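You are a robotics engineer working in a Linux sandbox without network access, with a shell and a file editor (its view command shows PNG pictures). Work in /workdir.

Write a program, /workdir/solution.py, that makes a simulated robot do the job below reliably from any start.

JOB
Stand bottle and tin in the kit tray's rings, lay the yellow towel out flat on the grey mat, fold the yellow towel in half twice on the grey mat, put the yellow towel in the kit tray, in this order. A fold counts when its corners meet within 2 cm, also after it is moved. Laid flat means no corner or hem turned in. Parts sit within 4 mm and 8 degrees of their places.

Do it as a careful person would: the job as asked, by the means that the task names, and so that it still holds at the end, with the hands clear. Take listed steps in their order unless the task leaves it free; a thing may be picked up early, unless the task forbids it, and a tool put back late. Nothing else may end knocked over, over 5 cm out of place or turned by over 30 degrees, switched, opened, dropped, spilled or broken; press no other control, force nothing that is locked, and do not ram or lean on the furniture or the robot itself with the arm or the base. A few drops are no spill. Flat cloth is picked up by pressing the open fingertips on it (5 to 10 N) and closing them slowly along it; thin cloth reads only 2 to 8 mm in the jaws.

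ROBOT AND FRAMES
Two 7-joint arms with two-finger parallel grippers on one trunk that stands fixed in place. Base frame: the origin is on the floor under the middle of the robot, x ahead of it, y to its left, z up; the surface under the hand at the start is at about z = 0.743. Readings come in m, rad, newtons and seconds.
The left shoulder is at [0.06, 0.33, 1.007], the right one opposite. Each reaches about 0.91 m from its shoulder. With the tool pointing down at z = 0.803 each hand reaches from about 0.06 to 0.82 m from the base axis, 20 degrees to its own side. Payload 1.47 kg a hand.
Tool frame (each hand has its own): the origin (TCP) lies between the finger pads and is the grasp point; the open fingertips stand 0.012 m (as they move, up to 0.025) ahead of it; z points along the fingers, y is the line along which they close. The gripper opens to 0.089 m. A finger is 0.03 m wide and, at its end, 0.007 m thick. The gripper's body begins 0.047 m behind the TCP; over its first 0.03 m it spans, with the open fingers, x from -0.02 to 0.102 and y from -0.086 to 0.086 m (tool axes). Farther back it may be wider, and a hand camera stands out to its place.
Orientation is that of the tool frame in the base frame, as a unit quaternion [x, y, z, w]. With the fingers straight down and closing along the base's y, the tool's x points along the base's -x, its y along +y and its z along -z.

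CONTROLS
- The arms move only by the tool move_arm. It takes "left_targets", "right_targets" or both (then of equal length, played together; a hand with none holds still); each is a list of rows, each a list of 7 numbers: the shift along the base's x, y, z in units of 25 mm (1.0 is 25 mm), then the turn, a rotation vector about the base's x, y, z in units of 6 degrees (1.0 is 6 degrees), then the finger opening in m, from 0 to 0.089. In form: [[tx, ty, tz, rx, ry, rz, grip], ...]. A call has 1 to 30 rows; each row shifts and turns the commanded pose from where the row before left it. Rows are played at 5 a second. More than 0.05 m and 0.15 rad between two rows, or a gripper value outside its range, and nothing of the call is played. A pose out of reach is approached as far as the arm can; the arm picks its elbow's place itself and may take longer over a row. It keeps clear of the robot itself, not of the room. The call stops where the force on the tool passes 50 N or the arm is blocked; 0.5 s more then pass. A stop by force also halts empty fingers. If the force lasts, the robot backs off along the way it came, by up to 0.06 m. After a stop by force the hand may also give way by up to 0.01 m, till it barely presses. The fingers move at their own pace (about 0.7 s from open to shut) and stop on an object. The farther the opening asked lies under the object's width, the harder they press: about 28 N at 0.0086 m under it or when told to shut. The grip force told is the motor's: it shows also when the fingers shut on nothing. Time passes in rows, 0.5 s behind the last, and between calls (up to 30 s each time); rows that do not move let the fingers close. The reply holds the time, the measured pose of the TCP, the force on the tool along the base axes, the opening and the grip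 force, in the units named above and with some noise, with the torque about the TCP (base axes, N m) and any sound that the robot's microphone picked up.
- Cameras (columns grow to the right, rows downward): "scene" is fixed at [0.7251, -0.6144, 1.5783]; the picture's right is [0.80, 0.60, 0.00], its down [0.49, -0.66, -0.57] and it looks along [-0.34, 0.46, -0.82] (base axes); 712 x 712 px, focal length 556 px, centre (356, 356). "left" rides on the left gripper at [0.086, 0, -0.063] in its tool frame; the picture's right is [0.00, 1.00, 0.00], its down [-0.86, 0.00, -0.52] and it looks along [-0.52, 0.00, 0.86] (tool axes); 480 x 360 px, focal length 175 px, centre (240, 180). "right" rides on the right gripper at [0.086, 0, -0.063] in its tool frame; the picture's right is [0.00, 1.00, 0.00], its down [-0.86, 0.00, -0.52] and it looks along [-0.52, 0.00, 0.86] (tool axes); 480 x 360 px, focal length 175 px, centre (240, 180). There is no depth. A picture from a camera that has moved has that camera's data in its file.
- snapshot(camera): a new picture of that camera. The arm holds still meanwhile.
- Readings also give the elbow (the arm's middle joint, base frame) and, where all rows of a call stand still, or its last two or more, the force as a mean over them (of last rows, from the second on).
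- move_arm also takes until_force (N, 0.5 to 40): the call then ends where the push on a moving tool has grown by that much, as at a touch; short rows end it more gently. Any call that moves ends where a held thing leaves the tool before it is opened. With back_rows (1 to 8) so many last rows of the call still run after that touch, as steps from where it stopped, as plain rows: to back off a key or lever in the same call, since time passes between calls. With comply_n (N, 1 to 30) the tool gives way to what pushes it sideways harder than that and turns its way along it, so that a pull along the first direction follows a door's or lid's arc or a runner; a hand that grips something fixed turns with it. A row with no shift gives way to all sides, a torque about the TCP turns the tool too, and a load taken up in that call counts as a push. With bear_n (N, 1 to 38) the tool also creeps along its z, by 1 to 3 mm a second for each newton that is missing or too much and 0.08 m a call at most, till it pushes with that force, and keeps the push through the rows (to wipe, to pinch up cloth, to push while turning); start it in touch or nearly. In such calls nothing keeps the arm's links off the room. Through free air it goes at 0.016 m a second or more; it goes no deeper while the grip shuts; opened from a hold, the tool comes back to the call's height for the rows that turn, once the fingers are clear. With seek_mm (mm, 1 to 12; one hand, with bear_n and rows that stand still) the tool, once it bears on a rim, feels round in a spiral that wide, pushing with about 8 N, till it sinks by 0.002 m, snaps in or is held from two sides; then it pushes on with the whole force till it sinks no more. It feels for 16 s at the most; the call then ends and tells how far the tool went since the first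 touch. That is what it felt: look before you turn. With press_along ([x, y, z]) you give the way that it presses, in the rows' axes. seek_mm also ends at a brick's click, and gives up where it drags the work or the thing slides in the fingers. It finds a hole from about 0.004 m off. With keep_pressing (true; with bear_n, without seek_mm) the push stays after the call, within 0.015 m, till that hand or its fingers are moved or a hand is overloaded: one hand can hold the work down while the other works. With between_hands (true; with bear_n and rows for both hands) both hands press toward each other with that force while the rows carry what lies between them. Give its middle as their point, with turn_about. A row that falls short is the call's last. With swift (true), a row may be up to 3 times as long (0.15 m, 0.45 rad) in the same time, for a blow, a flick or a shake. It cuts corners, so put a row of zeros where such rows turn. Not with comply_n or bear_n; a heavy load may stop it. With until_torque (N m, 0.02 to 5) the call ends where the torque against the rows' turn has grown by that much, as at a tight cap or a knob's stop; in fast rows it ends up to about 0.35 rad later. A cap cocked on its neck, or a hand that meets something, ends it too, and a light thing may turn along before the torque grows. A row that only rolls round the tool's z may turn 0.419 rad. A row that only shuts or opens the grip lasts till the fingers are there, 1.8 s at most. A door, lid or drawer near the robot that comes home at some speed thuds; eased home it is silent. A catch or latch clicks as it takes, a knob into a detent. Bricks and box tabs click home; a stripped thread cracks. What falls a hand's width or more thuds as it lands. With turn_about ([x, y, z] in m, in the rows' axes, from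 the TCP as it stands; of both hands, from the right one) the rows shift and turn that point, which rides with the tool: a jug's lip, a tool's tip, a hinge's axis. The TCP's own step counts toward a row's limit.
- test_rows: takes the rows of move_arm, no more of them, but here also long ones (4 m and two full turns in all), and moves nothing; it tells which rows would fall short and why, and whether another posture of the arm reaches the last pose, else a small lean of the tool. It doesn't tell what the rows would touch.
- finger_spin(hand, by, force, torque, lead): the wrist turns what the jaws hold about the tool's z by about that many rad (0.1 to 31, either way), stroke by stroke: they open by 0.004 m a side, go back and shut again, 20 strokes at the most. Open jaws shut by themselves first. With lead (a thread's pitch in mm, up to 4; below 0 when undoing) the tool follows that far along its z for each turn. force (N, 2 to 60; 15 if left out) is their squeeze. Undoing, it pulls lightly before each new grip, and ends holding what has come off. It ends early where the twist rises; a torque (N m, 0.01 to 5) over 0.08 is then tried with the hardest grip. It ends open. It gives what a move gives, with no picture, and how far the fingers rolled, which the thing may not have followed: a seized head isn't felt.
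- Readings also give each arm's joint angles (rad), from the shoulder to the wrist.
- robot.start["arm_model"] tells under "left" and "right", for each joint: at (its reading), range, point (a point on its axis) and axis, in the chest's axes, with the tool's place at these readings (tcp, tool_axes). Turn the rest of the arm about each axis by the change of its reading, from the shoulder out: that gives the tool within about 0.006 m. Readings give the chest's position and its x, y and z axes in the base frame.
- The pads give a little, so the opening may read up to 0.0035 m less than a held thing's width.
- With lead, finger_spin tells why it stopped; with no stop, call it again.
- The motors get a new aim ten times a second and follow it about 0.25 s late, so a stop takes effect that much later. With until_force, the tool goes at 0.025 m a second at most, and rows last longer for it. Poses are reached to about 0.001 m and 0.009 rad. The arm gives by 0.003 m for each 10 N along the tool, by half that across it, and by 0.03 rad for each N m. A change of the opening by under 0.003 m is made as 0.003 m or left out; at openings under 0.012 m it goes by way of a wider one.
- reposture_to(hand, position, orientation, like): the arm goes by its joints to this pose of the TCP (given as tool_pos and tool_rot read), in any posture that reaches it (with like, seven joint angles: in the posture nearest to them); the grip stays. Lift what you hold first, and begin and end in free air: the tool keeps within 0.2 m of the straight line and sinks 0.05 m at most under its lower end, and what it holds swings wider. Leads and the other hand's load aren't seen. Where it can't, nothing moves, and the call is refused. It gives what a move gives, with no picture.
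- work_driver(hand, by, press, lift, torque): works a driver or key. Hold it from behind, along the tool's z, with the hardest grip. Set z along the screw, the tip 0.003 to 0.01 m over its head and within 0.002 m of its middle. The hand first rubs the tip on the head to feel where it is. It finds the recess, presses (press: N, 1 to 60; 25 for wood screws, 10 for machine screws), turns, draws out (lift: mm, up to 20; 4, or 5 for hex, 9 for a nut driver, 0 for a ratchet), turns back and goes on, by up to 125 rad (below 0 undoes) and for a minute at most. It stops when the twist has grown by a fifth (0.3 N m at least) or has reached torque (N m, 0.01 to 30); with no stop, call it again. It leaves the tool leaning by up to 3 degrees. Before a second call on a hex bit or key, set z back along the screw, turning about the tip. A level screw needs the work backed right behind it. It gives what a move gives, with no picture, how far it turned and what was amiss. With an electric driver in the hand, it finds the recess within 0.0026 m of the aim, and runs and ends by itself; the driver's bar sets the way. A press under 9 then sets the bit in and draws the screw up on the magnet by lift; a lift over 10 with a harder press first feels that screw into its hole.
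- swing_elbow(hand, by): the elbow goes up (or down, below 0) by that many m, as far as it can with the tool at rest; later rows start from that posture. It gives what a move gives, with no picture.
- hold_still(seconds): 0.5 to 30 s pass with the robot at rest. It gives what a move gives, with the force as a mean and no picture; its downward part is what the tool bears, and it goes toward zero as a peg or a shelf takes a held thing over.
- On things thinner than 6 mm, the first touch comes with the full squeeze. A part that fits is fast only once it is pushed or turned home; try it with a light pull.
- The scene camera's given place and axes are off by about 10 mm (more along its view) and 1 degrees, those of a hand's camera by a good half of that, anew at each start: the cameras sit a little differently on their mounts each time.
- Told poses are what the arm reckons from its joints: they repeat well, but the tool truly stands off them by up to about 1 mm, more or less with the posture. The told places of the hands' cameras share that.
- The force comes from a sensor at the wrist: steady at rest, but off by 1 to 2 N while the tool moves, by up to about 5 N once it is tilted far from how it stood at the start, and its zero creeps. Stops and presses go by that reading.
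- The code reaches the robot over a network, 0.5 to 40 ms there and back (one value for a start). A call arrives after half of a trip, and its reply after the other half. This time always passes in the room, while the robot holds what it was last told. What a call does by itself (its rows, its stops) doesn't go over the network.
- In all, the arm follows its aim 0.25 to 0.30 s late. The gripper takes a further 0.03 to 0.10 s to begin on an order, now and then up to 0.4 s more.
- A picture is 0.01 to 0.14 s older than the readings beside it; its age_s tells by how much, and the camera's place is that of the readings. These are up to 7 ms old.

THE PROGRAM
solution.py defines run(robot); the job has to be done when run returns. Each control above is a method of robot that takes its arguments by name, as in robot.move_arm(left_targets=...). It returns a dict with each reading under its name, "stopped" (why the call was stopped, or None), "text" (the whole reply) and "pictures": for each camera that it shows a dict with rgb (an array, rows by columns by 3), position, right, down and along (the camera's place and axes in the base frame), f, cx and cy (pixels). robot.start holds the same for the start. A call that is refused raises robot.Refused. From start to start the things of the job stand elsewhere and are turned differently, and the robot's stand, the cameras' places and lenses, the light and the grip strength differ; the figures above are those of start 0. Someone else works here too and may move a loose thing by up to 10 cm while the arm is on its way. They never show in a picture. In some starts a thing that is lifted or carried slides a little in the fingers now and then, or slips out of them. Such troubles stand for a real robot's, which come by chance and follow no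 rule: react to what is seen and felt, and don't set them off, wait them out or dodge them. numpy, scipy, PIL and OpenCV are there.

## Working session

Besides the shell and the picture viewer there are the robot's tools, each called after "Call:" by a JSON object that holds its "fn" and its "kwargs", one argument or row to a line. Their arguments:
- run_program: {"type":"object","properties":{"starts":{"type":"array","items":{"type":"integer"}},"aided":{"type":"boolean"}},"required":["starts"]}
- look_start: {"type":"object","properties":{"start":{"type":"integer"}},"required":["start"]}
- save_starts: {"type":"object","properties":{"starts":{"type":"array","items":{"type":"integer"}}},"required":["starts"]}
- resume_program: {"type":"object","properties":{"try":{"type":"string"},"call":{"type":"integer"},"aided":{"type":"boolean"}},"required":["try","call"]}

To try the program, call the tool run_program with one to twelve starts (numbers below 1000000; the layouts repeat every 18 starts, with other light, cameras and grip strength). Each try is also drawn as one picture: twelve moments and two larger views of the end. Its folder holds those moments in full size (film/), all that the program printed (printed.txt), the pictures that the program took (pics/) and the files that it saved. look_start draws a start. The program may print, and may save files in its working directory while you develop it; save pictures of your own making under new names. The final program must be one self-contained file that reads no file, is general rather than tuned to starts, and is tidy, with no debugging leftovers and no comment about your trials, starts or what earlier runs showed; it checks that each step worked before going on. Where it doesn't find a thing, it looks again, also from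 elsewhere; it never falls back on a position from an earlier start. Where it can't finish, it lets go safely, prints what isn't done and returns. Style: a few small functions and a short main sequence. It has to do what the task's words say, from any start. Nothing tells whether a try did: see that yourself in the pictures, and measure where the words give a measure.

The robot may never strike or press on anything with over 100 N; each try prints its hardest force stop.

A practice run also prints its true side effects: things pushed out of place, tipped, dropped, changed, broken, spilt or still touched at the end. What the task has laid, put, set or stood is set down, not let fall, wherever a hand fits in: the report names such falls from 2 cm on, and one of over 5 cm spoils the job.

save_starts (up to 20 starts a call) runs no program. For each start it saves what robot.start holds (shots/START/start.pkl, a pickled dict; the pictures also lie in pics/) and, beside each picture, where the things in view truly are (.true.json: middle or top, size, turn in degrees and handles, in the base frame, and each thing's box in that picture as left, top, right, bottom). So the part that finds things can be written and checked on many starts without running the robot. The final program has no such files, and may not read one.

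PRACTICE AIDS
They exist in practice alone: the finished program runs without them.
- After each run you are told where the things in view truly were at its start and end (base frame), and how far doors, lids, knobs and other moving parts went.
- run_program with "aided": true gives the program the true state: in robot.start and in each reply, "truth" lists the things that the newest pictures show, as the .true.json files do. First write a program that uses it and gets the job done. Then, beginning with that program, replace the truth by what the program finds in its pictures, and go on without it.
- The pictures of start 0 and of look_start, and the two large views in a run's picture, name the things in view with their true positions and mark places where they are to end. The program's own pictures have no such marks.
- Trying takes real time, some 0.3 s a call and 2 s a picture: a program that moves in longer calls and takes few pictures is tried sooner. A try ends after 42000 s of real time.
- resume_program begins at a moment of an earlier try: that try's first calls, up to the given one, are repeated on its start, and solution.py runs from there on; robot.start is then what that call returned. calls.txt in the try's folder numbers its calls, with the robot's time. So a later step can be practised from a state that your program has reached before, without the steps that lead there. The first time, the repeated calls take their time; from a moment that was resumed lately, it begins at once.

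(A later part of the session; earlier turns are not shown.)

Call:
{"fn": "run_program", "kwargs": {
  "starts": [18,21,23,24,27,28,29,31,33,34,35,20],
  "aided": true
}}

```text
start 18: the program ran to its end; ended at 471 s after 344 calls; force stops 0; side effects: none; picture: runs/073_start18/film.png
truly, at the start (base frame, m): polish bottle middle [0.681, 0.111, 0.801], turned -45.0 degrees; wax tin middle [0.585, 0.234, 0.76], turned -76.0 degrees; yellow towel middle [0.304, 0.205, 0.758], its own corners [[0.215, 0.309, 0.759], [0.288, 0.253, 0.741], [0.276, 0.049, 0.744], [0.428, 0.167, 0.741]], 32% lying open; grey mat top [0.395, -0.095, 0.743], turned -90.0 degrees; kit tray top [0.348, -0.413, 0.744], turned -90.0 degrees; kit tray middle [0.381, -0.413, 0.757], turned -90.0 degrees
truly, at the end (base frame, m): polish bottle middle [0.489, -0.455, 0.805], turned -48.0 degrees; wax tin middle [0.49, -0.357, 0.764], turned -79.0 degrees; yellow towel middle [0.343, -0.402, 0.748], its own corners [[0.273, -0.33, 0.748], [0.276, -0.332, 0.745], [0.278, -0.331, 0.746], [0.275, -0.327, 0.747]], 26% lying open; grey mat top [0.395, -0.095, 0.743], turned -90.0 degrees; kit tray top [0.344, -0.411, 0.744], turned -90.0 degrees; kit tray middle [0.377, -0.411, 0.757], turned -90.0 degrees

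start 21: the program ran to its end; ended at 804 s after 545 calls; force stops 0; side effects: none; picture: runs/073_start21/film.png
truly, at the start (base frame, m): polish bottle middle [0.846, -0.016, 0.801], turned 137.0 degrees; wax tin middle [0.715, 0.279, 0.76], turned -62.0 degrees; yellow towel middle [0.551, 0.187, 0.758], its own corners [[0.512, 0.303, 0.741], [0.544, 0.19, 0.741], [0.454, 0.096, 0.741], [0.655, 0.164, 0.741]], 31% lying open; grey mat top [0.595, -0.145, 0.743], turned -90.0 degrees; kit tray top [0.548, -0.463, 0.744], turned -90.0 degrees; kit tray middle [0.581, -0.463, 0.757], turned -90.0 degrees
truly, at the end (base frame, m): polish bottle middle [0.695, -0.507, 0.805], turned -44.0 degrees; wax tin middle [0.693, -0.407, 0.764], turned -55.0 degrees; yellow towel middle [0.546, -0.451, 0.748], its own corners [[0.473, -0.389, 0.745], [0.475, -0.381, 0.745], [0.474, -0.379, 0.749], [0.478, -0.38, 0.75]], 27% lying open; grey mat top [0.595, -0.145, 0.743], turned -90.0 degrees; kit tray top [0.548, -0.463, 0.744], turned -90.0 degrees; kit tray middle [0.581, -0.463, 0.757], turned -90.0 degrees

start 23: the program ran to its end; ended at 656 s after 428 calls; force stops 0; side effects: none; picture: runs/073_start23/film.png
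truly, at the start (base frame, m): polish bottle middle [0.609, 0.13, 0.801], turned -66.0 degrees; wax tin middle [0.717, 0.163, 0.76], turned -120.0 degrees; yellow towel middle [0.346, 0.161, 0.757], its own corners [[0.287, 0.253, 0.748], [0.345, 0.186, 0.741], [0.261, 0.137, 0.741], [0.45, 0.163, 0.742]], 26% lying open; grey mat top [0.395, -0.095, 0.743], turned -90.0 degrees; kit tray top [0.348, -0.413, 0.744], turned -90.0 degrees; kit tray middle [0.381, -0.413, 0.757], turned -90.0 degrees
truly, at the end (base frame, m): polish bottle middle [0.485, -0.457, 0.805], turned -63.0 degrees; wax tin middle [0.488, -0.358, 0.764], turned -102.0 degrees; yellow towel middle [0.341, -0.399, 0.748], its own corners [[0.268, -0.328, 0.751], [0.275, -0.33, 0.745], [0.274, -0.327, 0.747], [0.271, -0.325, 0.75]], 27% lying open; grey mat top [0.395, -0.095, 0.743], turned -90.0 degrees; kit tray top [0.342, -0.411, 0.744], turned -91.0 degrees; kit tray middle [0.374, -0.411, 0.757], turned -91.0 degrees

start 24: the program ran to its end; ended at 881 s after 567 calls; force stops 3, the hardest at 50 N; side effects: none; picture: runs/073_start24/film.png
truly, at the start (base frame, m): polish bottle middle [0.773, 0.082, 0.801], turned -170.0 degrees; wax tin middle [0.69, 0.185, 0.76], turned 98.0 degrees; yellow towel middle [0.523, 0.149, 0.757], its own corners [[0.465, 0.263, 0.752], [0.515, 0.179, 0.741], [0.451, 0.023, 0.778], [0.638, 0.136, 0.741]], 32% lying open; grey mat top [0.595, -0.145, 0.743], turned -90.0 degrees; kit tray top [0.548, -0.463, 0.744], turned -90.0 degrees; kit tray middle [0.581, -0.463, 0.757], turned -90.0 degrees
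truly, at the end (base frame, m): polish bottle middle [0.695, -0.507, 0.805], turned 1.0 degrees; wax tin middle [0.694, -0.407, 0.764], turned 98.0 degrees; yellow towel middle [0.572, -0.177, 0.755], its own corners [[0.518, -0.125, 0.744], [0.522, -0.162, 0.744], [0.516, -0.158, 0.745], [0.522, -0.153, 0.744]], 16% lying open; grey mat top [0.595, -0.145, 0.743], turned -90.0 degrees; kit tray top [0.548, -0.463, 0.744], turned -90.0 degrees; kit tray middle [0.581, -0.463, 0.757], turned -90.0 degrees
Stopped, as the watchdog ended it: the towel is not spread, folded and packed

start 27: the program ran to its end; ended at 883 s after 553 calls; force stops 0; side effects: none; picture: runs/073_start27/film.png
truly, at the start (base frame, m): polish bottle middle [0.6, 0.387, 0.801], turned -93.0 degrees; wax tin middle [0.655, 0.302, 0.76], turned -116.0 degrees; yellow towel middle [0.461, 0.377, 0.756], its own corners [[0.405, 0.49, 0.752], [0.448, 0.404, 0.741], [0.35, 0.267, 0.741], [0.557, 0.339, 0.742]], 34% lying open; grey mat top [0.495, 0.055, 0.743], turned -90.0 degrees; kit tray top [0.448, -0.263, 0.744], turned -90.0 degrees; kit tray middle [0.481, -0.263, 0.757], turned -90.0 degrees
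truly, at the end (base frame, m): polish bottle middle [0.591, -0.312, 0.805], turned -96.0 degrees; wax tin middle [0.592, -0.21, 0.764], turned -116.0 degrees; yellow towel middle [0.373, 0.039, 0.753], its own corners [[0.526, 0.117, 0.775], [0.325, 0.197, 0.744], [0.336, -0.095, 0.744], [0.332, 0.007, 0.744]], 43% lying open; grey mat top [0.495, 0.055, 0.743], turned -90.0 degrees; kit tray top [0.447, -0.265, 0.744], turned -90.0 degrees; kit tray middle [0.479, -0.265, 0.757], turned -90.0 degrees
Stopped, as the watchdog ended it: the towel is not spread, folded and packed

start 28: the program ran to its end; ended at 889 s after 549 calls; force stops 0; side effects: none; picture: runs/073_start28/film.png
truly, at the start (base frame, m): polish bottle middle [0.806, 0.181, 0.801], turned 40.0 degrees; wax tin middle [0.611, 0.387, 0.76], turned -168.0 degrees; yellow towel middle [0.473, 0.28, 0.757], its own corners [[0.391, 0.377, 0.746], [0.456, 0.328, 0.744], [0.424, 0.145, 0.777], [0.585, 0.224, 0.741]], 32% lying open; grey mat top [0.545, -0.045, 0.743], turned -90.0 degrees; kit tray top [0.498, -0.363, 0.744], turned -90.0 degrees; kit tray middle [0.53, -0.363, 0.757], turned -90.0 degrees
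truly, at the end (base frame, m): polish bottle middle [0.644, -0.408, 0.805], turned 41.0 degrees; wax tin middle [0.644, -0.307, 0.764], turned -168.0 degrees; yellow towel middle [0.658, -0.161, 0.756], its own corners [[0.745, -0.113, 0.741], [0.758, -0.115, 0.748], [0.517, -0.112, 0.749], [0.533, -0.105, 0.745]], 28% lying open; grey mat top [0.545, -0.045, 0.743], turned -90.0 degrees; kit tray top [0.498, -0.363, 0.744], turned -90.0 degrees; kit tray middle [0.531, -0.363, 0.757], turned -90.0 degrees
Stopped, as the watchdog ended it: the towel is not spread, folded and packed

start 29: the program ran to its end; ended at 886 s after 566 calls; force stops 0; side effects: none; picture: runs/073_start29/film.png
truly, at the start (base frame, m): polish bottle middle [0.707, 0.098, 0.801], turned -65.0 degrees; wax tin middle [0.605, 0.294, 0.76], turned 21.0 degrees; yellow towel middle [0.345, 0.244, 0.758], its own corners [[0.263, 0.33, 0.745], [0.341, 0.282, 0.741], [0.25, 0.152, 0.761], [0.445, 0.175, 0.743]], 29% lying open; grey mat top [0.445, -0.045, 0.743], turned -90.0 degrees; kit tray top [0.398, -0.363, 0.744], turned -90.0 degrees; kit tray middle [0.431, -0.363, 0.757], turned -90.0 degrees
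truly, at the end (base frame, m): polish bottle middle [0.549, -0.382, 0.805], turned -66.0 degrees; wax tin middle [0.547, -0.282, 0.764], turned 22.0 degrees; yellow towel middle [0.456, -0.044, 0.745], its own corners [[0.308, 0.104, 0.744], [0.31, -0.187, 0.751], [0.599, -0.195, 0.744], [0.6, 0.096, 0.744]], 99% lying open; grey mat top [0.445, -0.045, 0.743], turned -90.0 degrees; kit tray top [0.402, -0.337, 0.744], turned -90.0 degrees; kit tray middle [0.435, -0.337, 0.757], turned -90.0 degrees
Stopped, as the watchdog ended it: the towel is not spread, folded and packed

start 31: the program ran to its end; ended at 873 s after 552 calls; force stops 0; side effects: none; picture: runs/073_start31/film.png
truly, at the start (base frame, m): polish bottle middle [0.902, 0.147, 0.801], turned -110.0 degrees; wax tin middle [0.752, 0.169, 0.76], turned -151.0 degrees; yellow towel middle [0.511, 0.231, 0.756], its own corners [[0.504, 0.349, 0.789], [0.527, 0.265, 0.741], [0.372, 0.21, 0.732], [0.567, 0.102, 0.742]], 33% lying open; grey mat top [0.595, -0.095, 0.743], turned -90.0 degrees; kit tray top [0.548, -0.413, 0.744], turned -90.0 degrees; kit tray middle [0.581, -0.413, 0.757], turned -90.0 degrees
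truly, at the end (base frame, m): polish bottle middle [0.694, -0.457, 0.805], turned -84.0 degrees; wax tin middle [0.694, -0.359, 0.764], turned -146.0 degrees; yellow towel middle [0.569, -0.108, 0.745], its own corners [[0.442, -0.255, 0.744], [0.718, -0.231, 0.752], [0.694, 0.053, 0.744], [0.427, 0.028, 0.744]], 95% lying open; grey mat top [0.595, -0.095, 0.743], turned -90.0 degrees; kit tray top [0.548, -0.413, 0.744], turned -90.0 degrees; kit tray middle [0.581, -0.413, 0.757], turned -90.0 degrees
Stopped, as the watchdog ended it: the towel is not spread, folded and packed

start 33: the program ran to its end; ended at 885 s after 587 calls; force stops 0; side effects: none; picture: runs/073_start33/film.png
truly, at the start (base frame, m): polish bottle middle [0.575, 0.135, 0.801], turned -19.0 degrees; wax tin middle [0.62, 0.282, 0.76], turned -37.0 degrees; yellow towel middle [0.358, 0.142, 0.757], its own corners [[0.362, 0.266, 0.748], [0.37, 0.173, 0.741], [0.221, 0.093, 0.747], [0.45, 0.086, 0.741]], 31% lying open; grey mat top [0.445, -0.145, 0.743], turned -90.0 degrees; kit tray top [0.398, -0.463, 0.744], turned -90.0 degrees; kit tray middle [0.431, -0.463, 0.757], turned -90.0 degrees
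truly, at the end (base frame, m): polish bottle middle [0.543, -0.507, 0.805], turned 180.0 degrees; wax tin middle [0.543, -0.408, 0.764], turned -31.0 degrees; yellow towel middle [0.345, -0.161, 0.758], its own corners [[0.381, -0.057, 0.744], [0.378, -0.022, 0.748], [0.392, -0.289, 0.744], [0.353, -0.257, 0.744]], 26% lying open; grey mat top [0.445, -0.145, 0.743], turned -90.0 degrees; kit tray top [0.398, -0.463, 0.744], turned -90.0 degrees; kit tray middle [0.43, -0.463, 0.757], turned -90.0 degrees
Stopped, as the watchdog ended it: the towel is not spread, folded and packed

start 34: the program ran to its end; ended at 724 s after 472 calls; force stops 0; side effects: none; picture: runs/073_start34/film.png
truly, at the start (base frame, m): polish bottle middle [0.725, 0.194, 0.801], turned -86.0 degrees; wax tin middle [0.66, 0.272, 0.76], turned -86.0 degrees; yellow towel middle [0.373, 0.253, 0.757], its own corners [[0.332, 0.378, 0.752], [0.376, 0.296, 0.741], [0.257, 0.159, 0.758], [0.469, 0.231, 0.742]], 33% lying open; grey mat top [0.445, -0.045, 0.743], turned -90.0 degrees; kit tray top [0.398, -0.363, 0.744], turned -90.0 degrees; kit tray middle [0.43, -0.363, 0.757], turned -90.0 degrees
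truly, at the end (base frame, m): polish bottle middle [0.533, -0.407, 0.805], turned -85.0 degrees; wax tin middle [0.533, -0.308, 0.764], turned -85.0 degrees; yellow towel middle [0.389, -0.35, 0.749], its own corners [[0.318, -0.276, 0.749], [0.34, -0.279, 0.75], [0.315, -0.286, 0.745], [0.316, -0.28, 0.745]], 26% lying open; grey mat top [0.445, -0.045, 0.743], turned -90.0 degrees; kit tray top [0.389, -0.362, 0.744], turned -90.0 degrees; kit tray middle [0.422, -0.362, 0.757], turned -90.0 degrees

start 35: the program ran to its end; ended at 876 s after 593 calls; force stops 0; side effects: none; picture: runs/073_start35/film.png
truly, at the start (base frame, m): polish bottle middle [0.719, 0.126, 0.801], turned 88.0 degrees; wax tin middle [0.582, 0.261, 0.76], turned -32.0 degrees; yellow towel middle [0.407, 0.225, 0.756], its own corners [[0.384, 0.348, 0.741], [0.406, 0.247, 0.741], [0.276, 0.139, 0.734], [0.525, 0.157, 0.742]], 37% lying open; grey mat top [0.495, -0.095, 0.743], turned -90.0 degrees; kit tray top [0.448, -0.413, 0.744], turned -90.0 degrees; kit tray middle [0.481, -0.413, 0.757], turned -90.0 degrees
truly, at the end (base frame, m): polish bottle middle [0.594, -0.458, 0.805], turned 83.0 degrees; wax tin middle [0.594, -0.358, 0.764], turned -34.0 degrees; yellow towel middle [0.488, -0.094, 0.744], its own corners [[0.343, 0.056, 0.744], [0.339, -0.239, 0.744], [0.636, -0.245, 0.744], [0.639, 0.049, 0.744]], 100% lying open; grey mat top [0.495, -0.095, 0.743], turned -90.0 degrees; kit tray top [0.448, -0.413, 0.744], turned -90.0 degrees; kit tray middle [0.481, -0.413, 0.757], turned -90.0 degrees
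Stopped, as the watchdog ended it: the towel is not spread, folded and packed

start 20: the program ran to its end; ended at 885 s after 568 calls; force stops 0; side effects: none; picture: runs/073_start20/film.png
truly, at the start (base frame, m): polish bottle middle [0.691, 0.237, 0.801], turned 76.0 degrees; wax tin middle [0.814, 0.286, 0.76], turned 43.0 degrees; yellow towel middle [0.453, 0.32, 0.755], its own corners [[0.361, 0.393, 0.741], [0.436, 0.34, 0.741], [0.409, 0.173, 0.764], [0.578, 0.328, 0.745]], 35% lying open; grey mat top [0.545, 0.005, 0.743], turned -90.0 degrees; kit tray top [0.498, -0.313, 0.744], turned -90.0 degrees; kit tray middle [0.531, -0.313, 0.757], turned -90.0 degrees
truly, at the end (base frame, m): polish bottle middle [0.645, -0.356, 0.805], turned 76.0 degrees; wax tin middle [0.645, -0.257, 0.764], turned 39.0 degrees; yellow towel middle [0.514, 0.004, 0.747], its own corners [[0.441, 0.135, 0.749], [0.44, 0.134, 0.744], [0.444, -0.131, 0.744], [0.446, -0.126, 0.746]], 45% lying open; grey mat top [0.545, 0.005, 0.743], turned -90.0 degrees; kit tray top [0.498, -0.313, 0.744], turned -90.0 degrees; kit tray middle [0.531, -0.313, 0.757], turned -90.0 degrees
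Stopped, as the watchdog ended it: the towel is not spread, folded and packed
```

```bash
cd /workdir; ls runs | tail -15; cat dev/sl.sh; cat dev/lg.sh; cat src/e_towel.py
```

```text
072_start6
072_start7
072_start9
073_start18
073_start20
073_start21
073_start23
073_start24
073_start27
073_start28
073_start29
073_start31
073_start33
073_start34
073_start35
#!/bin/bash
# short towel logs: sl.sh run starts...
r=$1; shift
for s in "$@"; do echo "== $s $(grep -o "'script': '[a-zA-Z]*'" /workdir/runs/${r}_start$s/log.txt)"; sed -n '/===== spread/,$p' /workdir/runs/${r}_start$s/log.txt | grep -v "^taut\|^@ laid\|^STROKE\|^IRON\|^tray" | sed -E 's/^refused.*/REF/; s/.*would meet the other arm.*/MEET/; s/.*held thing left.*/LEFT/; s/.*arm is stretched.*/FAR/; s/^(SHAKE|LAY) .* (\S+)$/\1 \2/; s/^flat\? //; s/^pinch //; s/\[\[(left|right) (\S+)\]\]/\2/; s/^again .* (\S+)$/a\1/; s/^sheet \[\[.*\]\]/sheet/' > /tmp/log.txt; /workdir/dev/lg.sh /tmp | cut -c1-${W:-330}; done
#!/bin/bash
# compact log of a run dir (default: last)
d=${1:-$(ls -d /workdir/runs/* | tail -1)}
sed -E 's/^@ ([a-zA-Z]+) ([0-9.]+) \[\[.*\]\]/@\1 \2/' $d/log.txt | tr '\n' '|' | sed 's/|@seen/\n@seen/g; s/|=====/\n=====/g'; echo
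# ---------------------------------------------------------------- holding the towel

def leaning(yaw, lean):
    """The yaw, pitch and roll that swing the fingertips by the lean along the base's x and y."""
    return yaw, *np.dot(lean, heading([yaw, yaw + 90]))


def tips(hand, xy, z, yaw, grip=None, lean=(0, 0), way=None):
    """The waypoint that puts the fingertips at a place. Where the arm is too short for it, the hand leans
    further, along the given way or else away from its shoulder."""
    out = np.asarray(xy) - SHOULDER[hand][:2]
    way = unit(out) if way is None else way * np.sign(way @ out)
    for more in range(0, 50, 2):
        angles = leaning(yaw, lean + more * way)
        if reaches(hand, [*xy, z], turned(*angles)):
            break
    return pose(np.array([*xy, z]) - turned(*angles).apply([0, 0, TIP]), *angles, grip)


def shifted(rig, hand, xy=(0, 0), z=0.0, grip=None):
    return pose(rig.pos(hand) + [*xy, z], grip=grip)


def has_cloth(rig, hands, layers=1):
    return all(rig.gap(h) > 0.0022 * layers - 0.0012 for h in hands)


def bearing_down(rig, ways, push, **options):
    return rig.move(ways, bear_n=push, press_along=[0, 0, -1], **options)


def touch_down(rig, spots, grip):
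    """Presses both fingertips of each hand on the cloth. spots: hand -> (place, yaw)."""
    def at(z):
        return {h: [tips(h, xy, z, yaw, grip, way=heading(yaw))] for h, (xy, yaw) in spots.items()}

    if not rig.move(at(0.785), step=0.03):
        return False
    rig.move(at(0.747), until_force=6)
    bearing_down(rig, {h: [pose()] * 4 for h in spots}, 7)
    return True


def shutting(opening):
    return [pose(grip=g) for g in (*np.linspace(opening, 0.013, 4)[1:], 0, 0)]


def pinch(rig, spots, opening=0.04):
    """Presses the open fingertips on the cloth and shuts them slowly; True if all the hands hold it."""
    for width in (opening, opening + 0.012):
        if not touch_down(rig, spots, width):
            return False
        bearing_down(rig, {h: shutting(width) for h in spots}, 7)
        log("pinch", [(h, rig.gap(h)) for h in spots])
        spots = {h: spot for h, spot in spots.items() if not has_cloth(rig, [h])}
        if not spots:
            return True
        rig.move({h: [shifted(rig, h, z=0.04)] for h in spots})
    return False


def withdraw(rig, *hands):
    """Opens the jaws a little and lifts the hands off the cloth."""
    rig.move({h: [pose(grip=0.03), shifted(rig, h, z=0.12)] for h in hands}, step=0.02)


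class Hold:
    """Both hands holding the cloth, on a line that runs from the right hand to the left one."""

    def __init__(self, rig, splay=0):
        left, right = ((rig.pos(h) + rig.rot(h).apply([0, 0, TIP]))[:2] for h in HANDS)
        self.rig, self.splay = rig, splay
        self.middle, self.height, self.width = (left + right) / 2, MAT_Z, np.linalg.norm(left - right)
        self.line = nearest_turn(bearing(left - right), 90)
        self.yaws = {h: 180 * round((rig.state(h)[3] - self.line) / 180) for h in HANDS}

    def carry(self, path, line=None, step=0.03):
        """Takes the middle of the line through places and heights."""
        self.line = self.line if line is None else line
        way, ways = heading(self.line + 90) if self.splay else None, {h: [] for h in HANDS}
        for self.middle, self.height in path:
            for h in HANDS:
                out = SIDE[h] * heading(self.line)
                ways[h].append(tips(h, self.middle + out * self.width / 2, self.height, self.yaws[h] + self.line,
                                    lean=-self.splay * out, way=way))
        self.rig.move(ways, step=step)

    def pull_taut(self):
        def tension():
            return (self.rig.force("right") - self.rig.force("left"))[:2] @ heading(self.line) / 2

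        slack = tension()
        while self.width < 0.36 and tension() < slack + 1.0 and has_cloth(self.rig, HANDS):
            self.width += 0.006
            self.carry([(self.middle, self.height)])
        log("taut", self.width, tension() - slack)
        self.width -= 0.004

    def drape(self, end, way, line, run, layers):
        """Lifts the cloth till it hangs doubled, and draws it out on the mat with the fold leading.
        True if the hands held that many layers to the end."""
        path = ((run, 0.17), (run - 0.02, 0.125), (run - 0.10, 0.06), (run - 0.15, 0.028), (0.02, 0.02), (0, 0.01))
        path = [(end - way * back, MAT_Z + height) for back, height in path]
        self.carry([(self.middle, 0.83), (self.middle, path[0][1])])
        self.carry(path[:1], line)
        log("gaps", self.rig.gap("left"), self.rig.gap("right"))
        self.carry(path[1:], step=0.025)
        return has_cloth(self.rig, HANDS, layers)


# ---------------------------------------------------------------- laying the towel flat

def choose_corners(line, corners, crumpled):
    """The two neighbouring corners that are most surely true ones and can be reached, as hand -> (corner, its two hems),
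    and whether they will lead away from the robot (1) or toward it (-1). The hem on the crumpled side is shunned."""
    choices = []
    for a in corners:
        for b in corners:
            hem, span = (b.run - a.run) % (len(line) * 0.001), np.linalg.norm(a.xy - b.xy)
            for first, second in (HANDS, HANDS[::-1]):
                choice = {first: (a.xy, *a.arms), second: (b.xy, *b.arms[::-1])}
                askew = abs(nearest_turn(bearing(choice["left"][0] - choice["right"][0]), 90) - 90)
                far = max(distance(h, choice[h][0]) for h in HANDS)
                if span > 0.1 and hem < len(line) * 0.0005 and askew < 110 and far < 0.74:
                    forward = 1 if first == "right" else -1
                    doubt = a.doubt + b.doubt + abs(hem - 0.28) / 0.04 + askew / 90 + 4 * (forward == crumpled) - forward / 4
                    choices.append((doubt, choice, forward))
    return min(choices, key=lambda choice: choice[0], default=(0, None, 0))[1:]


def corner_again(rig, hand, corner, hem, side):
    """Looks anew at a corner that may have been moved; gives it with its two hems."""
    view = rig.look(hand)
    line, _ = outline_in(view, corner, MAT_Z)
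    near = [] if line is None else [c for c in corners_of(view, line, MAT_Z) if np.linalg.norm(c.xy - corner) < 0.09]
    if not near:
        return corner, hem, side
    best = min(near, key=lambda c: c.doubt + np.linalg.norm(c.xy - corner) / 0.02)
    log("again", best.xy - corner, best.doubt)
    return best.xy, *best.arms[::1 if hem @ across(side) < 0 else -1]


def take_corners(rig, table, choice):
    """Pinches one corner, draws it away to make room, and pinches the other. Gives the hold, or None."""
    chord = nearest_turn(bearing(choice["left"][0] - choice["right"][0]), 90)
    first, second = HANDS if chord < 90 else HANDS[::-1]
    yaw, apart = chord + 180 * (first == "left"), SIDE[first] * heading(chord)

    def spot(corner, hem, side):
        place = corner + 0.014 * hem + 0.033 * side
        place += table.axes[:, 0] * max(0, TABLE_EDGE + 0.015 - table.local(place)[0])
        return place, yaw + np.clip(nearest_turn(bearing(across(side)) - chord, 0, 180), -40, 40)

    (place, turn), (other, _) = spot(*choice[first]), spot(*choice[second])
    room = max(0, 0.225 - np.linalg.norm(place - other))
    waiting = np.maximum(other - (room + 0.04) * apart, [0.22, -1])
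    rig.fly_both({first: tips(first, place, 0.88, turn, OPEN), second: tips(second, waiting, 0.88, yaw, OPEN)})
    if not pinch(rig, {first: (place, turn)}, 0.042):
        return None
    place = place + room * apart
    rig.go(first, tips(first, place, 0.775, yaw), step=0.02)
    rig.go(second, tips(second, choice[second][0] - 0.01 * apart, 0.86, yaw))
    other, turn = spot(*corner_again(rig, second, *choice[second]))
    room = 0.21 - np.linalg.norm(place - other)
    if room > 0:
        rig.go(first, tips(first, place + room * apart, 0.775, yaw), step=0.02)
    return Hold(rig) if pinch(rig, {second: (other, turn)}, 0.042) else None


def shake_out(rig, table, choice, forward):
    """Takes the towel by two corners, lets it hang and draws it out over the mat; True if it was taken.
    The held hem ends tucked under."""
    hold = take_corners(rig, table, choice)
    if hold:
        path = ((-0.17, 0.294), (-0.15, 0.252), (0.03, 0.072), (0.105, 0.052), (0.145, 0.024), (0.17, 0.01))
        hold.carry([(hold.middle, 0.86), (hold.middle, 1.03)])
        hold.carry([(table.at(-0.08 * forward, 0), 1.04)], table.turn + 90)
        hold.pull_taut()
        hold.carry([(table.at(ahead * forward, 0), MAT_Z + height) for ahead, height in path], step=0.025)
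    withdraw(rig, *HANDS)
    return hold is not None


def pull_out(rig, table, line):
    """Takes the towel with one hand, clear of the tray's walls and the table's edge, and lays it on the mat anew."""
    grid = Plan(line.mean(0), 0.4, 0.01).xy.reshape(-1, 2)
    inside = [cv2.pointPolygonTest(np.float32(line), tuple(xy), True) for xy in grid]
    walls = abs(np.abs(grid - table.tray[:2]).max(1) - TRAY_SIZE / 2)
    place = grid[np.argmax(np.min([inside, walls, table.local(grid)[:, 0] - TABLE_EDGE], 0))]
    hand = "left" if table.local(place)[1] > 0.05 else "right"
    yaw = 90 * SIDE[hand]
    rig.park(OTHER[hand])
    rig.fly(hand, tips(hand, place, 0.9, yaw, OPEN))
    if pinch(rig, {hand: (place, yaw)}):
        path = ((place, 1.0), (table.at(-0.12, 0), 1.0), (table.at(-0.1, 0), 0.9), (table.at(0.1, 0), 0.765))
        rig.go(hand, *[tips(hand, xy, z, yaw) for xy, z in path], step=0.03)
    withdraw(rig, hand)


def stroke(rig, table, sheet, forward):
    """Presses on both corners of the far (1) or near (-1) hem and draws the towel along, which unrolls the other hem."""
    left, right = sheet.corners[[2, 1] if forward > 0 else [3, 0]]
    way, along = forward * table.axes[:, 0], unit(left - right)
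    hem = ((left + right) / 2 - table.middle) @ way
    hem = np.clip(hem + 2.2 * (TOWEL - sheet.size[0]), TOWEL / 2, 0.172)
    half = min(np.linalg.norm(left - right) + 0.02, TOWEL) / 2
    starts = {h: corner - 0.018 * way - SIDE[h] * 0.024 * along for h, corner in zip(HANDS, (left, right))}
    ends = {h: table.at(forward * (hem - 0.018), SIDE[h] * (half - 0.024)) for h in HANDS}
    poses = {h: tips(h, max(starts[h], ends[h], key=lambda xy: xy[0]), 0.83, table.turn + 90 + 180 * (h == "left"), 0.013, way=way)
             for h in HANDS}

    def at(hand, z):
        return pose(np.array([*starts[hand], z]) - turned(*poses[hand][3:6]).apply([0, 0, TIP]), *poses[hand][3:])

    rig.fly_both({h: at(h, 0.83) for h in HANDS})
    rig.move({h: [at(h, 0.762)] for h in HANDS}, step=0.03)
    rig.move({h: [at(h, 0.745)] for h in HANDS}, until_force=6)
    bearing_down(rig, {h: [pose()] * 4 for h in HANDS}, 7)
    bearing_down(rig, {h: [shifted(rig, h, ends[h] - starts[h])] for h in HANDS}, 7, step=0.01)
    rig.move({h: [shifted(rig, h, z=0.12)] for h in HANDS}, step=0.03)


def lies_flat(table, sheet):
    log("flat?", sheet.sides, sheet.flaw, table.local(sheet.middle), bearing(sheet.far - sheet.near))
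    return sheet.sides.min() > TOWEL - 0.009 and sheet.flaw < 0.008 and np.abs(table.local(sheet.corners)).max() < 0.182


def spread(rig, table, near, crumpled):
    """Shakes the towel out and strokes it till it lies flat on the mat; gives its sides."""
    shaken, misses = False, 0
    for _ in range(16):
        view, line = see_towel(rig, table, near)
        mark(rig, "seen")
        sheet, near = Sheet(line), table.middle
        if lies_flat(table, sheet):
            return sheet
        if shaken and sheet.size[0] > 0.235 and sheet.size[1] > 0.26 and sheet.flaw < 0.03:
            log("STROKE")
            stroke(rig, table, sheet, -crumpled)
            shaken = False
            continue
        choice, forward = choose_corners(line, corners_of(view, line, MAT_Z), crumpled)
        if choice is None or misses == 2 or table.local(line)[:, 1].min() < -0.23:
            log("PULL")
            pull_out(rig, table, line)
            shaken, misses, crumpled = False, 0, 0
        else:
            log("SHAKE", [choice[h][0] for h in HANDS], forward)
            shaken, crumpled = shake_out(rig, table, choice, forward), forward
            misses = 0 if shaken else misses + 1
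    raise Trouble("the towel does not lie flat")


# ---------------------------------------------------------------- folding and packing the towel

def fold_across(rig, table, sheet):
    """Lifts the flat towel by both ends of its middle line, so that it hangs doubled, and lays it down beside the tray."""
    line = bearing(sheet.left - sheet.right)
    spots = {h: (end - SIDE[h] * 0.014 * heading(line), line + 180 * (h == "left"))
             for h, end in zip(HANDS, (sheet.left, sheet.right))}
    fold = np.clip(max(table.tray[0] + TOWEL / 4, 0.47) - table.middle[0], 0, 0.12)
    rig.fly_both({h: tips(h, xy, 0.88, yaw, 0.04) for h, (xy, yaw) in spots.items()})
    held = pinch(rig, spots) and Hold(rig).drape(table.at(fold, 0), table.axes[:, 0], table.turn + 90, 0.18, 1)
    withdraw(rig, *HANDS)
    return held


def hem_at(view, place, inward):
    """Where the towel's edge is, near a place."""
    places = place + np.linspace(-0.01, 0.01, 5)[:, None] * across(inward)
    offsets = edges(view, places, -inward[None], MAT_Z + 0.002, 0.01, yellowness)
    return place - inward * np.median(np.nan_to_num(offsets))


def fold_along(rig, table, sheet):
    """Lifts the doubled towel by its middle line. A pinch takes only the layer that it touches, so the left hand
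    first pushes the upper hem back a little and then tips its fingers' corners onto the lower one."""
    way, opening = across(unit(sheet.right - sheet.left)), 0.034

    def corner_at(hand, xy, z, lean):
        inward, (back, up) = SIDE[hand] * way, 0.0125 * heading(lean)
        return tips(hand, xy + back * inward, z + up, bearing(way) + 180 * (hand == "right"), opening, lean * inward, across(way))

    def touch(hand, xy, lean):
        rig.go(hand, corner_at(hand, xy, 0.76, lean), step=0.02)
        rig.go(hand, corner_at(hand, xy, 0.74, lean), until_force=3, step=0.004)

    rig.fly_both({"left": corner_at("left", sheet.near - 0.01 * way, 0.80, 0),
                  "right": corner_at("right", sheet.far + 0.03 * way, 0.84, 10)})
    hem = hem_at(rig.look("left"), sheet.near, way)
    corner = hem - OPT["out"] * way
    touch("left", corner, 0)
    for _ in range(3):
        short = (hem - corner) @ way + 0.0045
        log("short", short)
        if short < 0.001:
            break
        bearing_down(rig, {"left": [pose(), shifted(rig, "left", short * way)]}, 4, step=0.004)
        corner = (rig.pos("left") + rig.rot("left").apply([0.0125, 0, TIP]))[:2]
        hem = hem_at(rig.look("left"), corner, way)
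    bearing_down(rig, {"left": [corner_at("left", corner, rig.pos("left")[2] - TIP - 0.001, 20)]}, 4, step=0.015, turn=4)
    rig.go("right", corner_at("right", sheet.far + 0.005 * way, 0.79, 10))
    touch("right", hem_at(rig.look("right"), sheet.far, -way), 10)
    bearing_down(rig, {h: [pose()] * 3 + shutting(opening) for h in HANDS}, 7)
    log("pinch", rig.gap("left"), rig.gap("right"))
    rig.look("left"); rig.look("right")  #D
    end = table.at(table.local(sheet.middle)[0], -0.10)
    held = has_cloth(rig, HANDS, 2) and Hold(rig, 10).drape(end, -table.axes[:, 1], table.turn + 180, 0.24, 2)
    withdraw(rig, *HANDS)
    return held


def drag_to_tray(rig, table, sheet):
    """Nips the second fold and draws the towel over the tray's wall, so that it never hangs free.
    The finger on the towel stays where it is while the other one closes in."""
    locate_tray(rig, table)
    way, bite, opening = unit(sheet.left - sheet.right), 0.022, 0.031
    yaw, lean = bearing(way) + 90, 6 * way
    rig.fly("right", tips("right", sheet.right, 0.82, yaw, opening, lean))
    inner = hem_at(rig.look("right"), sheet.right, way) + bite * way
    rig.go("right", tips("right", inner - way * opening / 2, 0.77, yaw, lean=lean), step=0.02)
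    rig.go("right", tips("right", inner - way * opening / 2, 0.742, yaw, lean=lean), until_force=2, step=0.004)
    rig.go("right", *[shifted(rig, "right", way * (opening - p[6]) / 2, 0, p[6]) for p in shutting(opening)])
    log("nip", rig.gap("right"), rig.pos("right"))
    rig.look("right")  #D
    held = has_cloth(rig, ["right"], 2)
    if held:
        end, along = table.in_tray(0, bite - TOWEL / 4), heading(table.tray[2] + 90)
        path = ((inner - 0.01 * way, 0.77), (inner - 0.05 * way, 0.795), (end + 0.17 * along, 0.795),
                (end + 0.05 * along, 0.79), (end + 0.02 * along, 0.765), (end, 0.753))
        rig.go("right", *[tips("right", xy, z, table.tray[2] + 180) for xy, z in path], step=0.02)
    withdraw(rig, "right")
    return held


def is_neat(sheet, halves):
    """Whether the outline is that of the towel halved so often each way, with no layer standing out."""
    log("neat?", sheet.sides, sheet.flaw)
    return np.abs(sheet.size - TOWEL / np.array(halves)).max() < 0.011 and sheet.flaw < 0.011


def pack_towel(rig, table):
    """Spreads, folds and packs the towel; after a step that went wrong, it is spread out again."""
    near, crumpled = table.at(-0.05, 0.3), 0
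    for _ in range(6):
        sheet = spread(rig, table, near, crumpled)
        for step, halves in ((fold_across, (2, 1)), (fold_along, (2, 2)), (drag_to_tray, (2, 2))):
            log("=====", step.__name__)
            held = step(rig, table, sheet)
            near = table.tray[:2] if step is drag_to_tray else table.at(-0.04, -0.01)
            sheet = Sheet(see_towel(rig, table, near, MAT_Z + 0.004, 0.3)[1])
            mark(rig, "RESULT")
            if not (is_neat(sheet, halves) and held):
                break
        else:
            if np.abs(sheet.corners - table.tray[:2]).max() < TRAY_SIZE / 2:
                return
        near, crumpled = sheet.middle, 1
    raise Trouble("the towel is not folded neatly in the tray")


def set_down(rig):
    """Lowers what the hands still hold till it bears, and lets go."""
    hands = [h for h in HANDS if rig.grip[h] < rig.gap(h) - 0.001]
    if hands:
        rig.move({h: [pose([None, None, 0.77])] for h in hands}, until_force=4)
        rig.move({h: [pose(grip=OPEN), pose()] for h in hands})


def run(robot):
    rig = Rig(robot)
    dev_start(robot)  #D
    steps = {"bottle and tin are not both in their rings": stand_in_rings,
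             "the towel is not spread, folded and packed": pack_towel}
    try:
        table = survey(rig)
        dev_prepare(rig, table)  #D
        for undone, step in list(steps.items()):
            step(rig, table)
            del steps[undone]
    except (Trouble, robot.Refused) as trouble:
        log("TROUBLE", trouble)
        print(f"Stopped, as {trouble}:", "; ".join(steps))
        set_down(rig)
    for hand in HANDS:
        rig.park(hand)
```

```bash
cd /workdir; cat src/d_outline.py; cat src/a_rig.py; cat dev/p3.py; cat dev/mk.sh
```

```text
# ---------------------------------------------------------------- the towel's outline

TOWEL = 0.298
Corner = namedtuple("Corner", "xy run arms doubt")


def outline_in(view, near, z):
    """The towel's outline, anticlockwise in steps of 1 mm, and whether all of it is in sight; or None."""
    plan = Plan(near, 0.8, 0.001)
    colours = view.colours(plan.xy, z)
    mask = cv2.morphologyEx(np.uint8(has(yellowness, colours * [1.04, 1.04, 0.96])), cv2.MORPH_CLOSE, np.ones((3, 3)))
    rims = cv2.findContours(mask, cv2.RETR_EXTERNAL, cv2.CHAIN_APPROX_NONE)[0]
    rim = max(rims, key=cv2.contourArea, default=None)
    if rim is None or cv2.contourArea(rim) < 1500:
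        return None, False
    cells = tuple(rim[:, 0, ::-1].T)
    whole = np.mean(ndimage.binary_dilation(np.isnan(colours[..., 0]), iterations=3, border_value=1)[cells]) < 0.005
    line = ndimage.gaussian_filter1d(plan.xy[cells], 1.5, axis=0, mode="wrap")
    run = np.cumsum(np.linalg.norm(line - np.roll(line, 1, 0), axis=1))
    line = np.stack([np.interp(np.arange(0, run[-1], 0.001), run, part, period=run[-1]) for part in line.T], 1)
    return line[::1 if cv2.contourArea(np.float32(line), True) > 0 else -1], whole


def corners_of(view, line, z):
    """The pointed places of an outline. A true corner is square, has straight hems and lies smooth."""
    back, on = np.roll(line, 22, 0) - line, np.roll(line, -22, 0) - line
    angle, corners = (bearing(back.T) - bearing(on.T)) % 360, []
    for i in np.flatnonzero((angle < 145) & (angle == ndimage.minimum_filter1d(angle, 31, mode="wrap"))):
        hems = [line[(i + way * np.arange(5, 36)) % len(line)] for way in (1, -1)]
        arms = np.array([unit(hem[16:26].mean(0) - hem[:8].mean(0)) for hem in hems])
        bend = max(np.ptp(hem @ across(arm)) for hem, arm in zip(hems, arms))
        wedge = line[i] + np.moveaxis(np.mgrid[0.006:0.035:0.002, 0.006:0.035:0.002], 0, -1) @ arms
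        shade = view.colours(wedge, z)[..., :2].sum(-1)
        rough = np.nan_to_num(np.std(shade) / np.mean(shade), nan=0.2)
        corners.append(Corner(line[i], i * 0.001, arms, abs(angle[i] - 95) / 12 + bend / 0.003 + rough / 0.08))
    return corners


class Sheet:
    """The four straight sides that fit an outline. Its corners run near right, far right, far left, near left."""

    def __init__(self, line):
        centre, _, angle = cv2.minAreaRect(np.float32(line))
        axes = heading(nearest_turn(angle, 0, 90) + np.array([0, 90]))
        local = (line - centre) @ axes
        half, sides = np.abs(local).max(0), []
        for k, sign in ((0, -1), (1, -1), (0, 1), (1, 1)):
            spots = np.linspace(-0.8, 0.8, 33) * half[1 - k]
            reach = [(sign * local[abs(local[:, 1 - k] - spot) < 0.002, k]).max() for spot in spots]
            slope, offset = siegelslopes(reach, spots)
            sides.append([*(np.eye(2)[k] * sign - np.eye(2)[1 - k] * slope), offset])
        pairs = np.stack([sides, np.roll(sides, -1, 0)], 1)
        self.line = line
        self.corners = centre + np.linalg.solve(pairs[..., :2], pairs[..., 2:])[..., 0] @ axes.T
        self.middle = self.corners.mean(0)
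        self.near, self.right, self.far, self.left = (self.corners + np.roll(self.corners, 1, 0)) / 2
        self.size = np.linalg.norm([self.far - self.near, self.left - self.right], axis=1)
        self.sides = np.linalg.norm(self.corners - np.roll(self.corners, 1, 0), axis=1)
        border = np.concatenate(np.linspace(self.corners, np.roll(self.corners, 1, 0), 60))
        self.flaw = max(KDTree(line).query(border)[0].max(), KDTree(border).query(line)[0].max())


def see_towel(rig, table, near, z=MAT_Z + 0.001, height=0.40):
    """Looks down on the towel, first where it is expected and then all over the table. Gives the view and outline."""
    places = [near] + [table.at(*place) for place in ((0, 0), (-0.05, 0.3), (-0.05, -0.3), (0.1, 0.45), (0.15, 0.15))]
    for place in places:
        for _ in range(3):
            hand = "left" if table.local(place)[1] > -0.04 else "right"
            rig.park(OTHER[hand])
            view = rig.look_from(hand, [place[0] - 0.02, place[1], z + height], -15)
            line, whole = outline_in(view, place, z)
            if line is None:
                break
            if whole:
                return view, line
            place, height = (line.min(0) + line.max(0)) / 2, min(height + 0.05, 0.48)
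        else:
            return view, line
    raise Trouble("the towel was not found")


"""Packs a polishing kit: bottle and tin go into the tray's rings, then the towel is spread,
folded twice on the mat and laid in the tray. Lengths are in m, angles in degrees."""
import re
from collections import namedtuple

import cv2
import numpy as np
from scipy import ndimage
from scipy.optimize import least_squares
from scipy.spatial import KDTree
from scipy.spatial.transform import Rotation
from scipy.stats import siegelslopes

HANDS = ("left", "right")
SIDE, OTHER = {"left": 1, "right": -1}, {"left": "right", "right": "left"}
SHOULDER = {"left": np.array([0.06, 0.33, 1.007]), "right": np.array([0.06, -0.33, 1.007])}
DOWN = Rotation.from_quat([0, 1, 0, 0])
OPEN, TIP = 0.089, 0.0245           # widest opening; fingertips ahead of the TCP when nearly shut
TABLE_Z, MAT_Z, MAT_SIZE = 0.740, 0.743, 0.36
TABLE_EDGE = -0.195                 # the table's near edge, from the mat's middle
TRAY_Z, WALL_Z, TRAY_SIZE = 0.744, 0.775, 0.225
CLEAR_Z = 0.790                     # a height at which things pass over the tray and its rings


class Trouble(Exception):
    """A step that could not be completed."""


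# ---------------------------------------------------------------- moving

def turned(yaw, pitch=0.0, roll=0.0):
    """Tool orientation. At yaw 0 the camera is on the robot's side of the fingers;
    a pitch below 0 swings the fingertips toward the camera's side."""
    return Rotation.from_euler("ZYX", [yaw, -pitch, roll], degrees=True) * DOWN


def pose(at=None, yaw=None, pitch=None, roll=None, grip=None):
    """A waypoint [x, y, z, yaw, pitch, roll, grip]; what is left out stays as it was."""
    return np.array([*([None] * 3 if at is None else at), yaw, pitch, roll, grip], float)


def heading(angle):
    return np.array([np.cos(np.radians(angle)), np.sin(np.radians(angle))])


def bearing(vector):
    return np.degrees(np.arctan2(vector[1], vector[0]))


def unit(vector):
    return np.asarray(vector) / np.linalg.norm(vector)


def nearest_turn(angle, to, period=360):
    return to + (angle - to + period / 2) % period - period / 2


def reaches(hand, point, rot):
    """Whether the wrist is within the arm's reach when the fingertips are at that point."""
    x, y, z = point - rot.apply([0, 0, 0.2715]) - SHOULDER[hand]
    return np.hypot(np.hypot(x, y) - 0.076, z) < 0.63


class Rig:
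    """The two arms and their cameras."""

    def __init__(self, robot):
        self.robot, self.now = robot, robot.start
        self.grip = {h: OPEN for h in HANDS}
        self.camera = {h: Camera(robot.start["pictures"][h], self.pos(h), self.rot(h)) for h in HANDS}

    def pos(self, hand):
        return np.array(self.now[hand + "_tool_pos"], float)

    def rot(self, hand):
        return Rotation.from_quat(self.now[hand + "_tool_rot"])

    def gap(self, hand):
        return self.now[hand + "_finger_gap"]

    def force(self, hand):
        return np.array(self.now[hand + "_wrist_force"], float)

    def state(self, hand):
        yaw, pitch, roll = (self.rot(hand) * DOWN.inv()).as_euler("ZYX", degrees=True)
        return pose(self.pos(hand), yaw, -pitch, roll, self.grip[hand])

    def rows(self, ways, step, turn):
        """Cuts each hand's waypoints into the rows of move_arm; also gives the pose after each row."""
        last = {h: self.state(h) for h in ways}
        rows, poses = {h: [] for h in ways}, {h: [] for h in ways}
        for points in zip(*ways.values()):
            goal = {h: np.where(np.isnan(p), last[h], p) for h, p in zip(ways, points)}
            for h in ways:
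                goal[h][3] = nearest_turn(goal[h][3], last[h][3])
            count = max(max(np.linalg.norm((goal[h] - last[h])[:3]) / step,
                            np.linalg.norm((goal[h] - last[h])[3:6]) / turn, 1) for h in ways)
            for h in ways:
                line = np.linspace(last[h], goal[h], int(np.ceil(count)) + 1)
                line[:, 6] = goal[h][6]
                for a, b in zip(line, line[1:]):
                    spin = (turned(*b[3:6]) * turned(*a[3:6]).inv()).as_rotvec(degrees=True)
                    rows[h].append(np.r_[(b - a)[:3] / 0.025, spin / 6, b[6]].tolist())
                    poses[h].append(b)
            last = goal
        return rows, poses

    def move(self, ways, step=0.04, turn=7.5, **options):
        """Moves the hands together through their waypoints; True if they arrive.
        Cloth that only settles in shut jaws is reported as lost, so that such a report does not end the move."""
        rows, poses = self.rows(ways, step, turn)
        goal = {h: poses[h][-1] for h in ways}
        for _ in range(6):
            self.now = self.robot.move_arm(**{h + "_targets": rows[h][:30] for h in ways}, **options)
            note(self)
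            stopped = self.now["stopped"] or ""
            row = re.search(r"row (\d+)", stopped)
            done = min(int(row[1]) if row else 30, *map(len, rows.values()))
            self.grip.update({h: poses[h][done - 1][6] for h in ways})
            if stopped and not ("left the tool" in stopped and max(self.grip[h] for h in ways) < 0.03):
                return False
            rows, poses = self.rows({h: poses[h][done:] for h in ways}, step * 1.2, turn * 1.1)
            if not any(rows.values()):
                break
        return all(np.linalg.norm(self.pos(h) - goal[h][:3]) < 0.012 for h in ways)

    def go(self, hand, *points, **options):
        return self.move({hand: points}, **options)

    def fly(self, hand, goal):
        """Goes through free air by the joints, into the plain elbow-up posture."""
        goal = np.where(np.isnan(goal), self.state(hand), goal)
        side, out = SIDE[hand], bearing(goal[:3] - SHOULDER[hand])
        goal[3] = nearest_turn(goal[3], out + 180 * side)
        like = np.radians([-side * out, 0, 0, 120, 0, 60, side * (goal[3] - out) - 180])
        try:
            self.now = self.robot.reposture_to(hand=hand, position=goal[:3].tolist(), like=like.tolist(),
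                                               orientation=turned(*goal[3:6]).as_quat().tolist())
        except self.robot.Refused as e:
            log("refused", hand, goal.round(2), e)
            pass
        return self.go(hand, goal)

    def fly_both(self, goals):
        """The hand that is over the middle of the table goes first, so that it is out of the other's way."""
        for hand in sorted(goals, key=lambda h: SIDE[h] * self.pos(h)[1]):
            self.fly(hand, goals[hand])

    def look(self, hand):
        return View(self.robot.snapshot(camera=hand)["pictures"][hand], self.camera[hand])

    def eye_pose(self, hand, eye, yaw, pitch):
        """The waypoint that brings the hand's camera to a place."""
        return pose(np.asarray(eye) - turned(yaw, pitch).apply(self.camera[hand].mount), yaw, pitch, 0, OPEN)

    def look_from(self, hand, eye, pitch=-12.0):
        self.fly(hand, self.eye_pose(hand, eye, 180 * SIDE[hand], pitch))
        return self.look(hand)

    def rise(self, hand, z=0.96):
        if self.pos(hand)[2] < z - 0.01:
            self.go(hand, pose([None, None, z]))

    def park(self, hand):
        aside = [0.45, 0.5 * SIDE[hand], 1.05]
        if np.linalg.norm(self.pos(hand) - aside) > 0.01:
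            self.rise(hand)
            self.fly(hand, pose(aside, 180 * SIDE[hand], 0, 0, OPEN))


BASE=dict(out=0.007,limit=860)
BY_START={}
#!/bin/bash
# mk.sh pN: dev build with the options of dev/pN.py
cd /workdir; (cat src/[a-y]_*.py dev/dbg.py; python3 dev/plan.py $1) > solution.py; python3 -m py_compile solution.py; date
```

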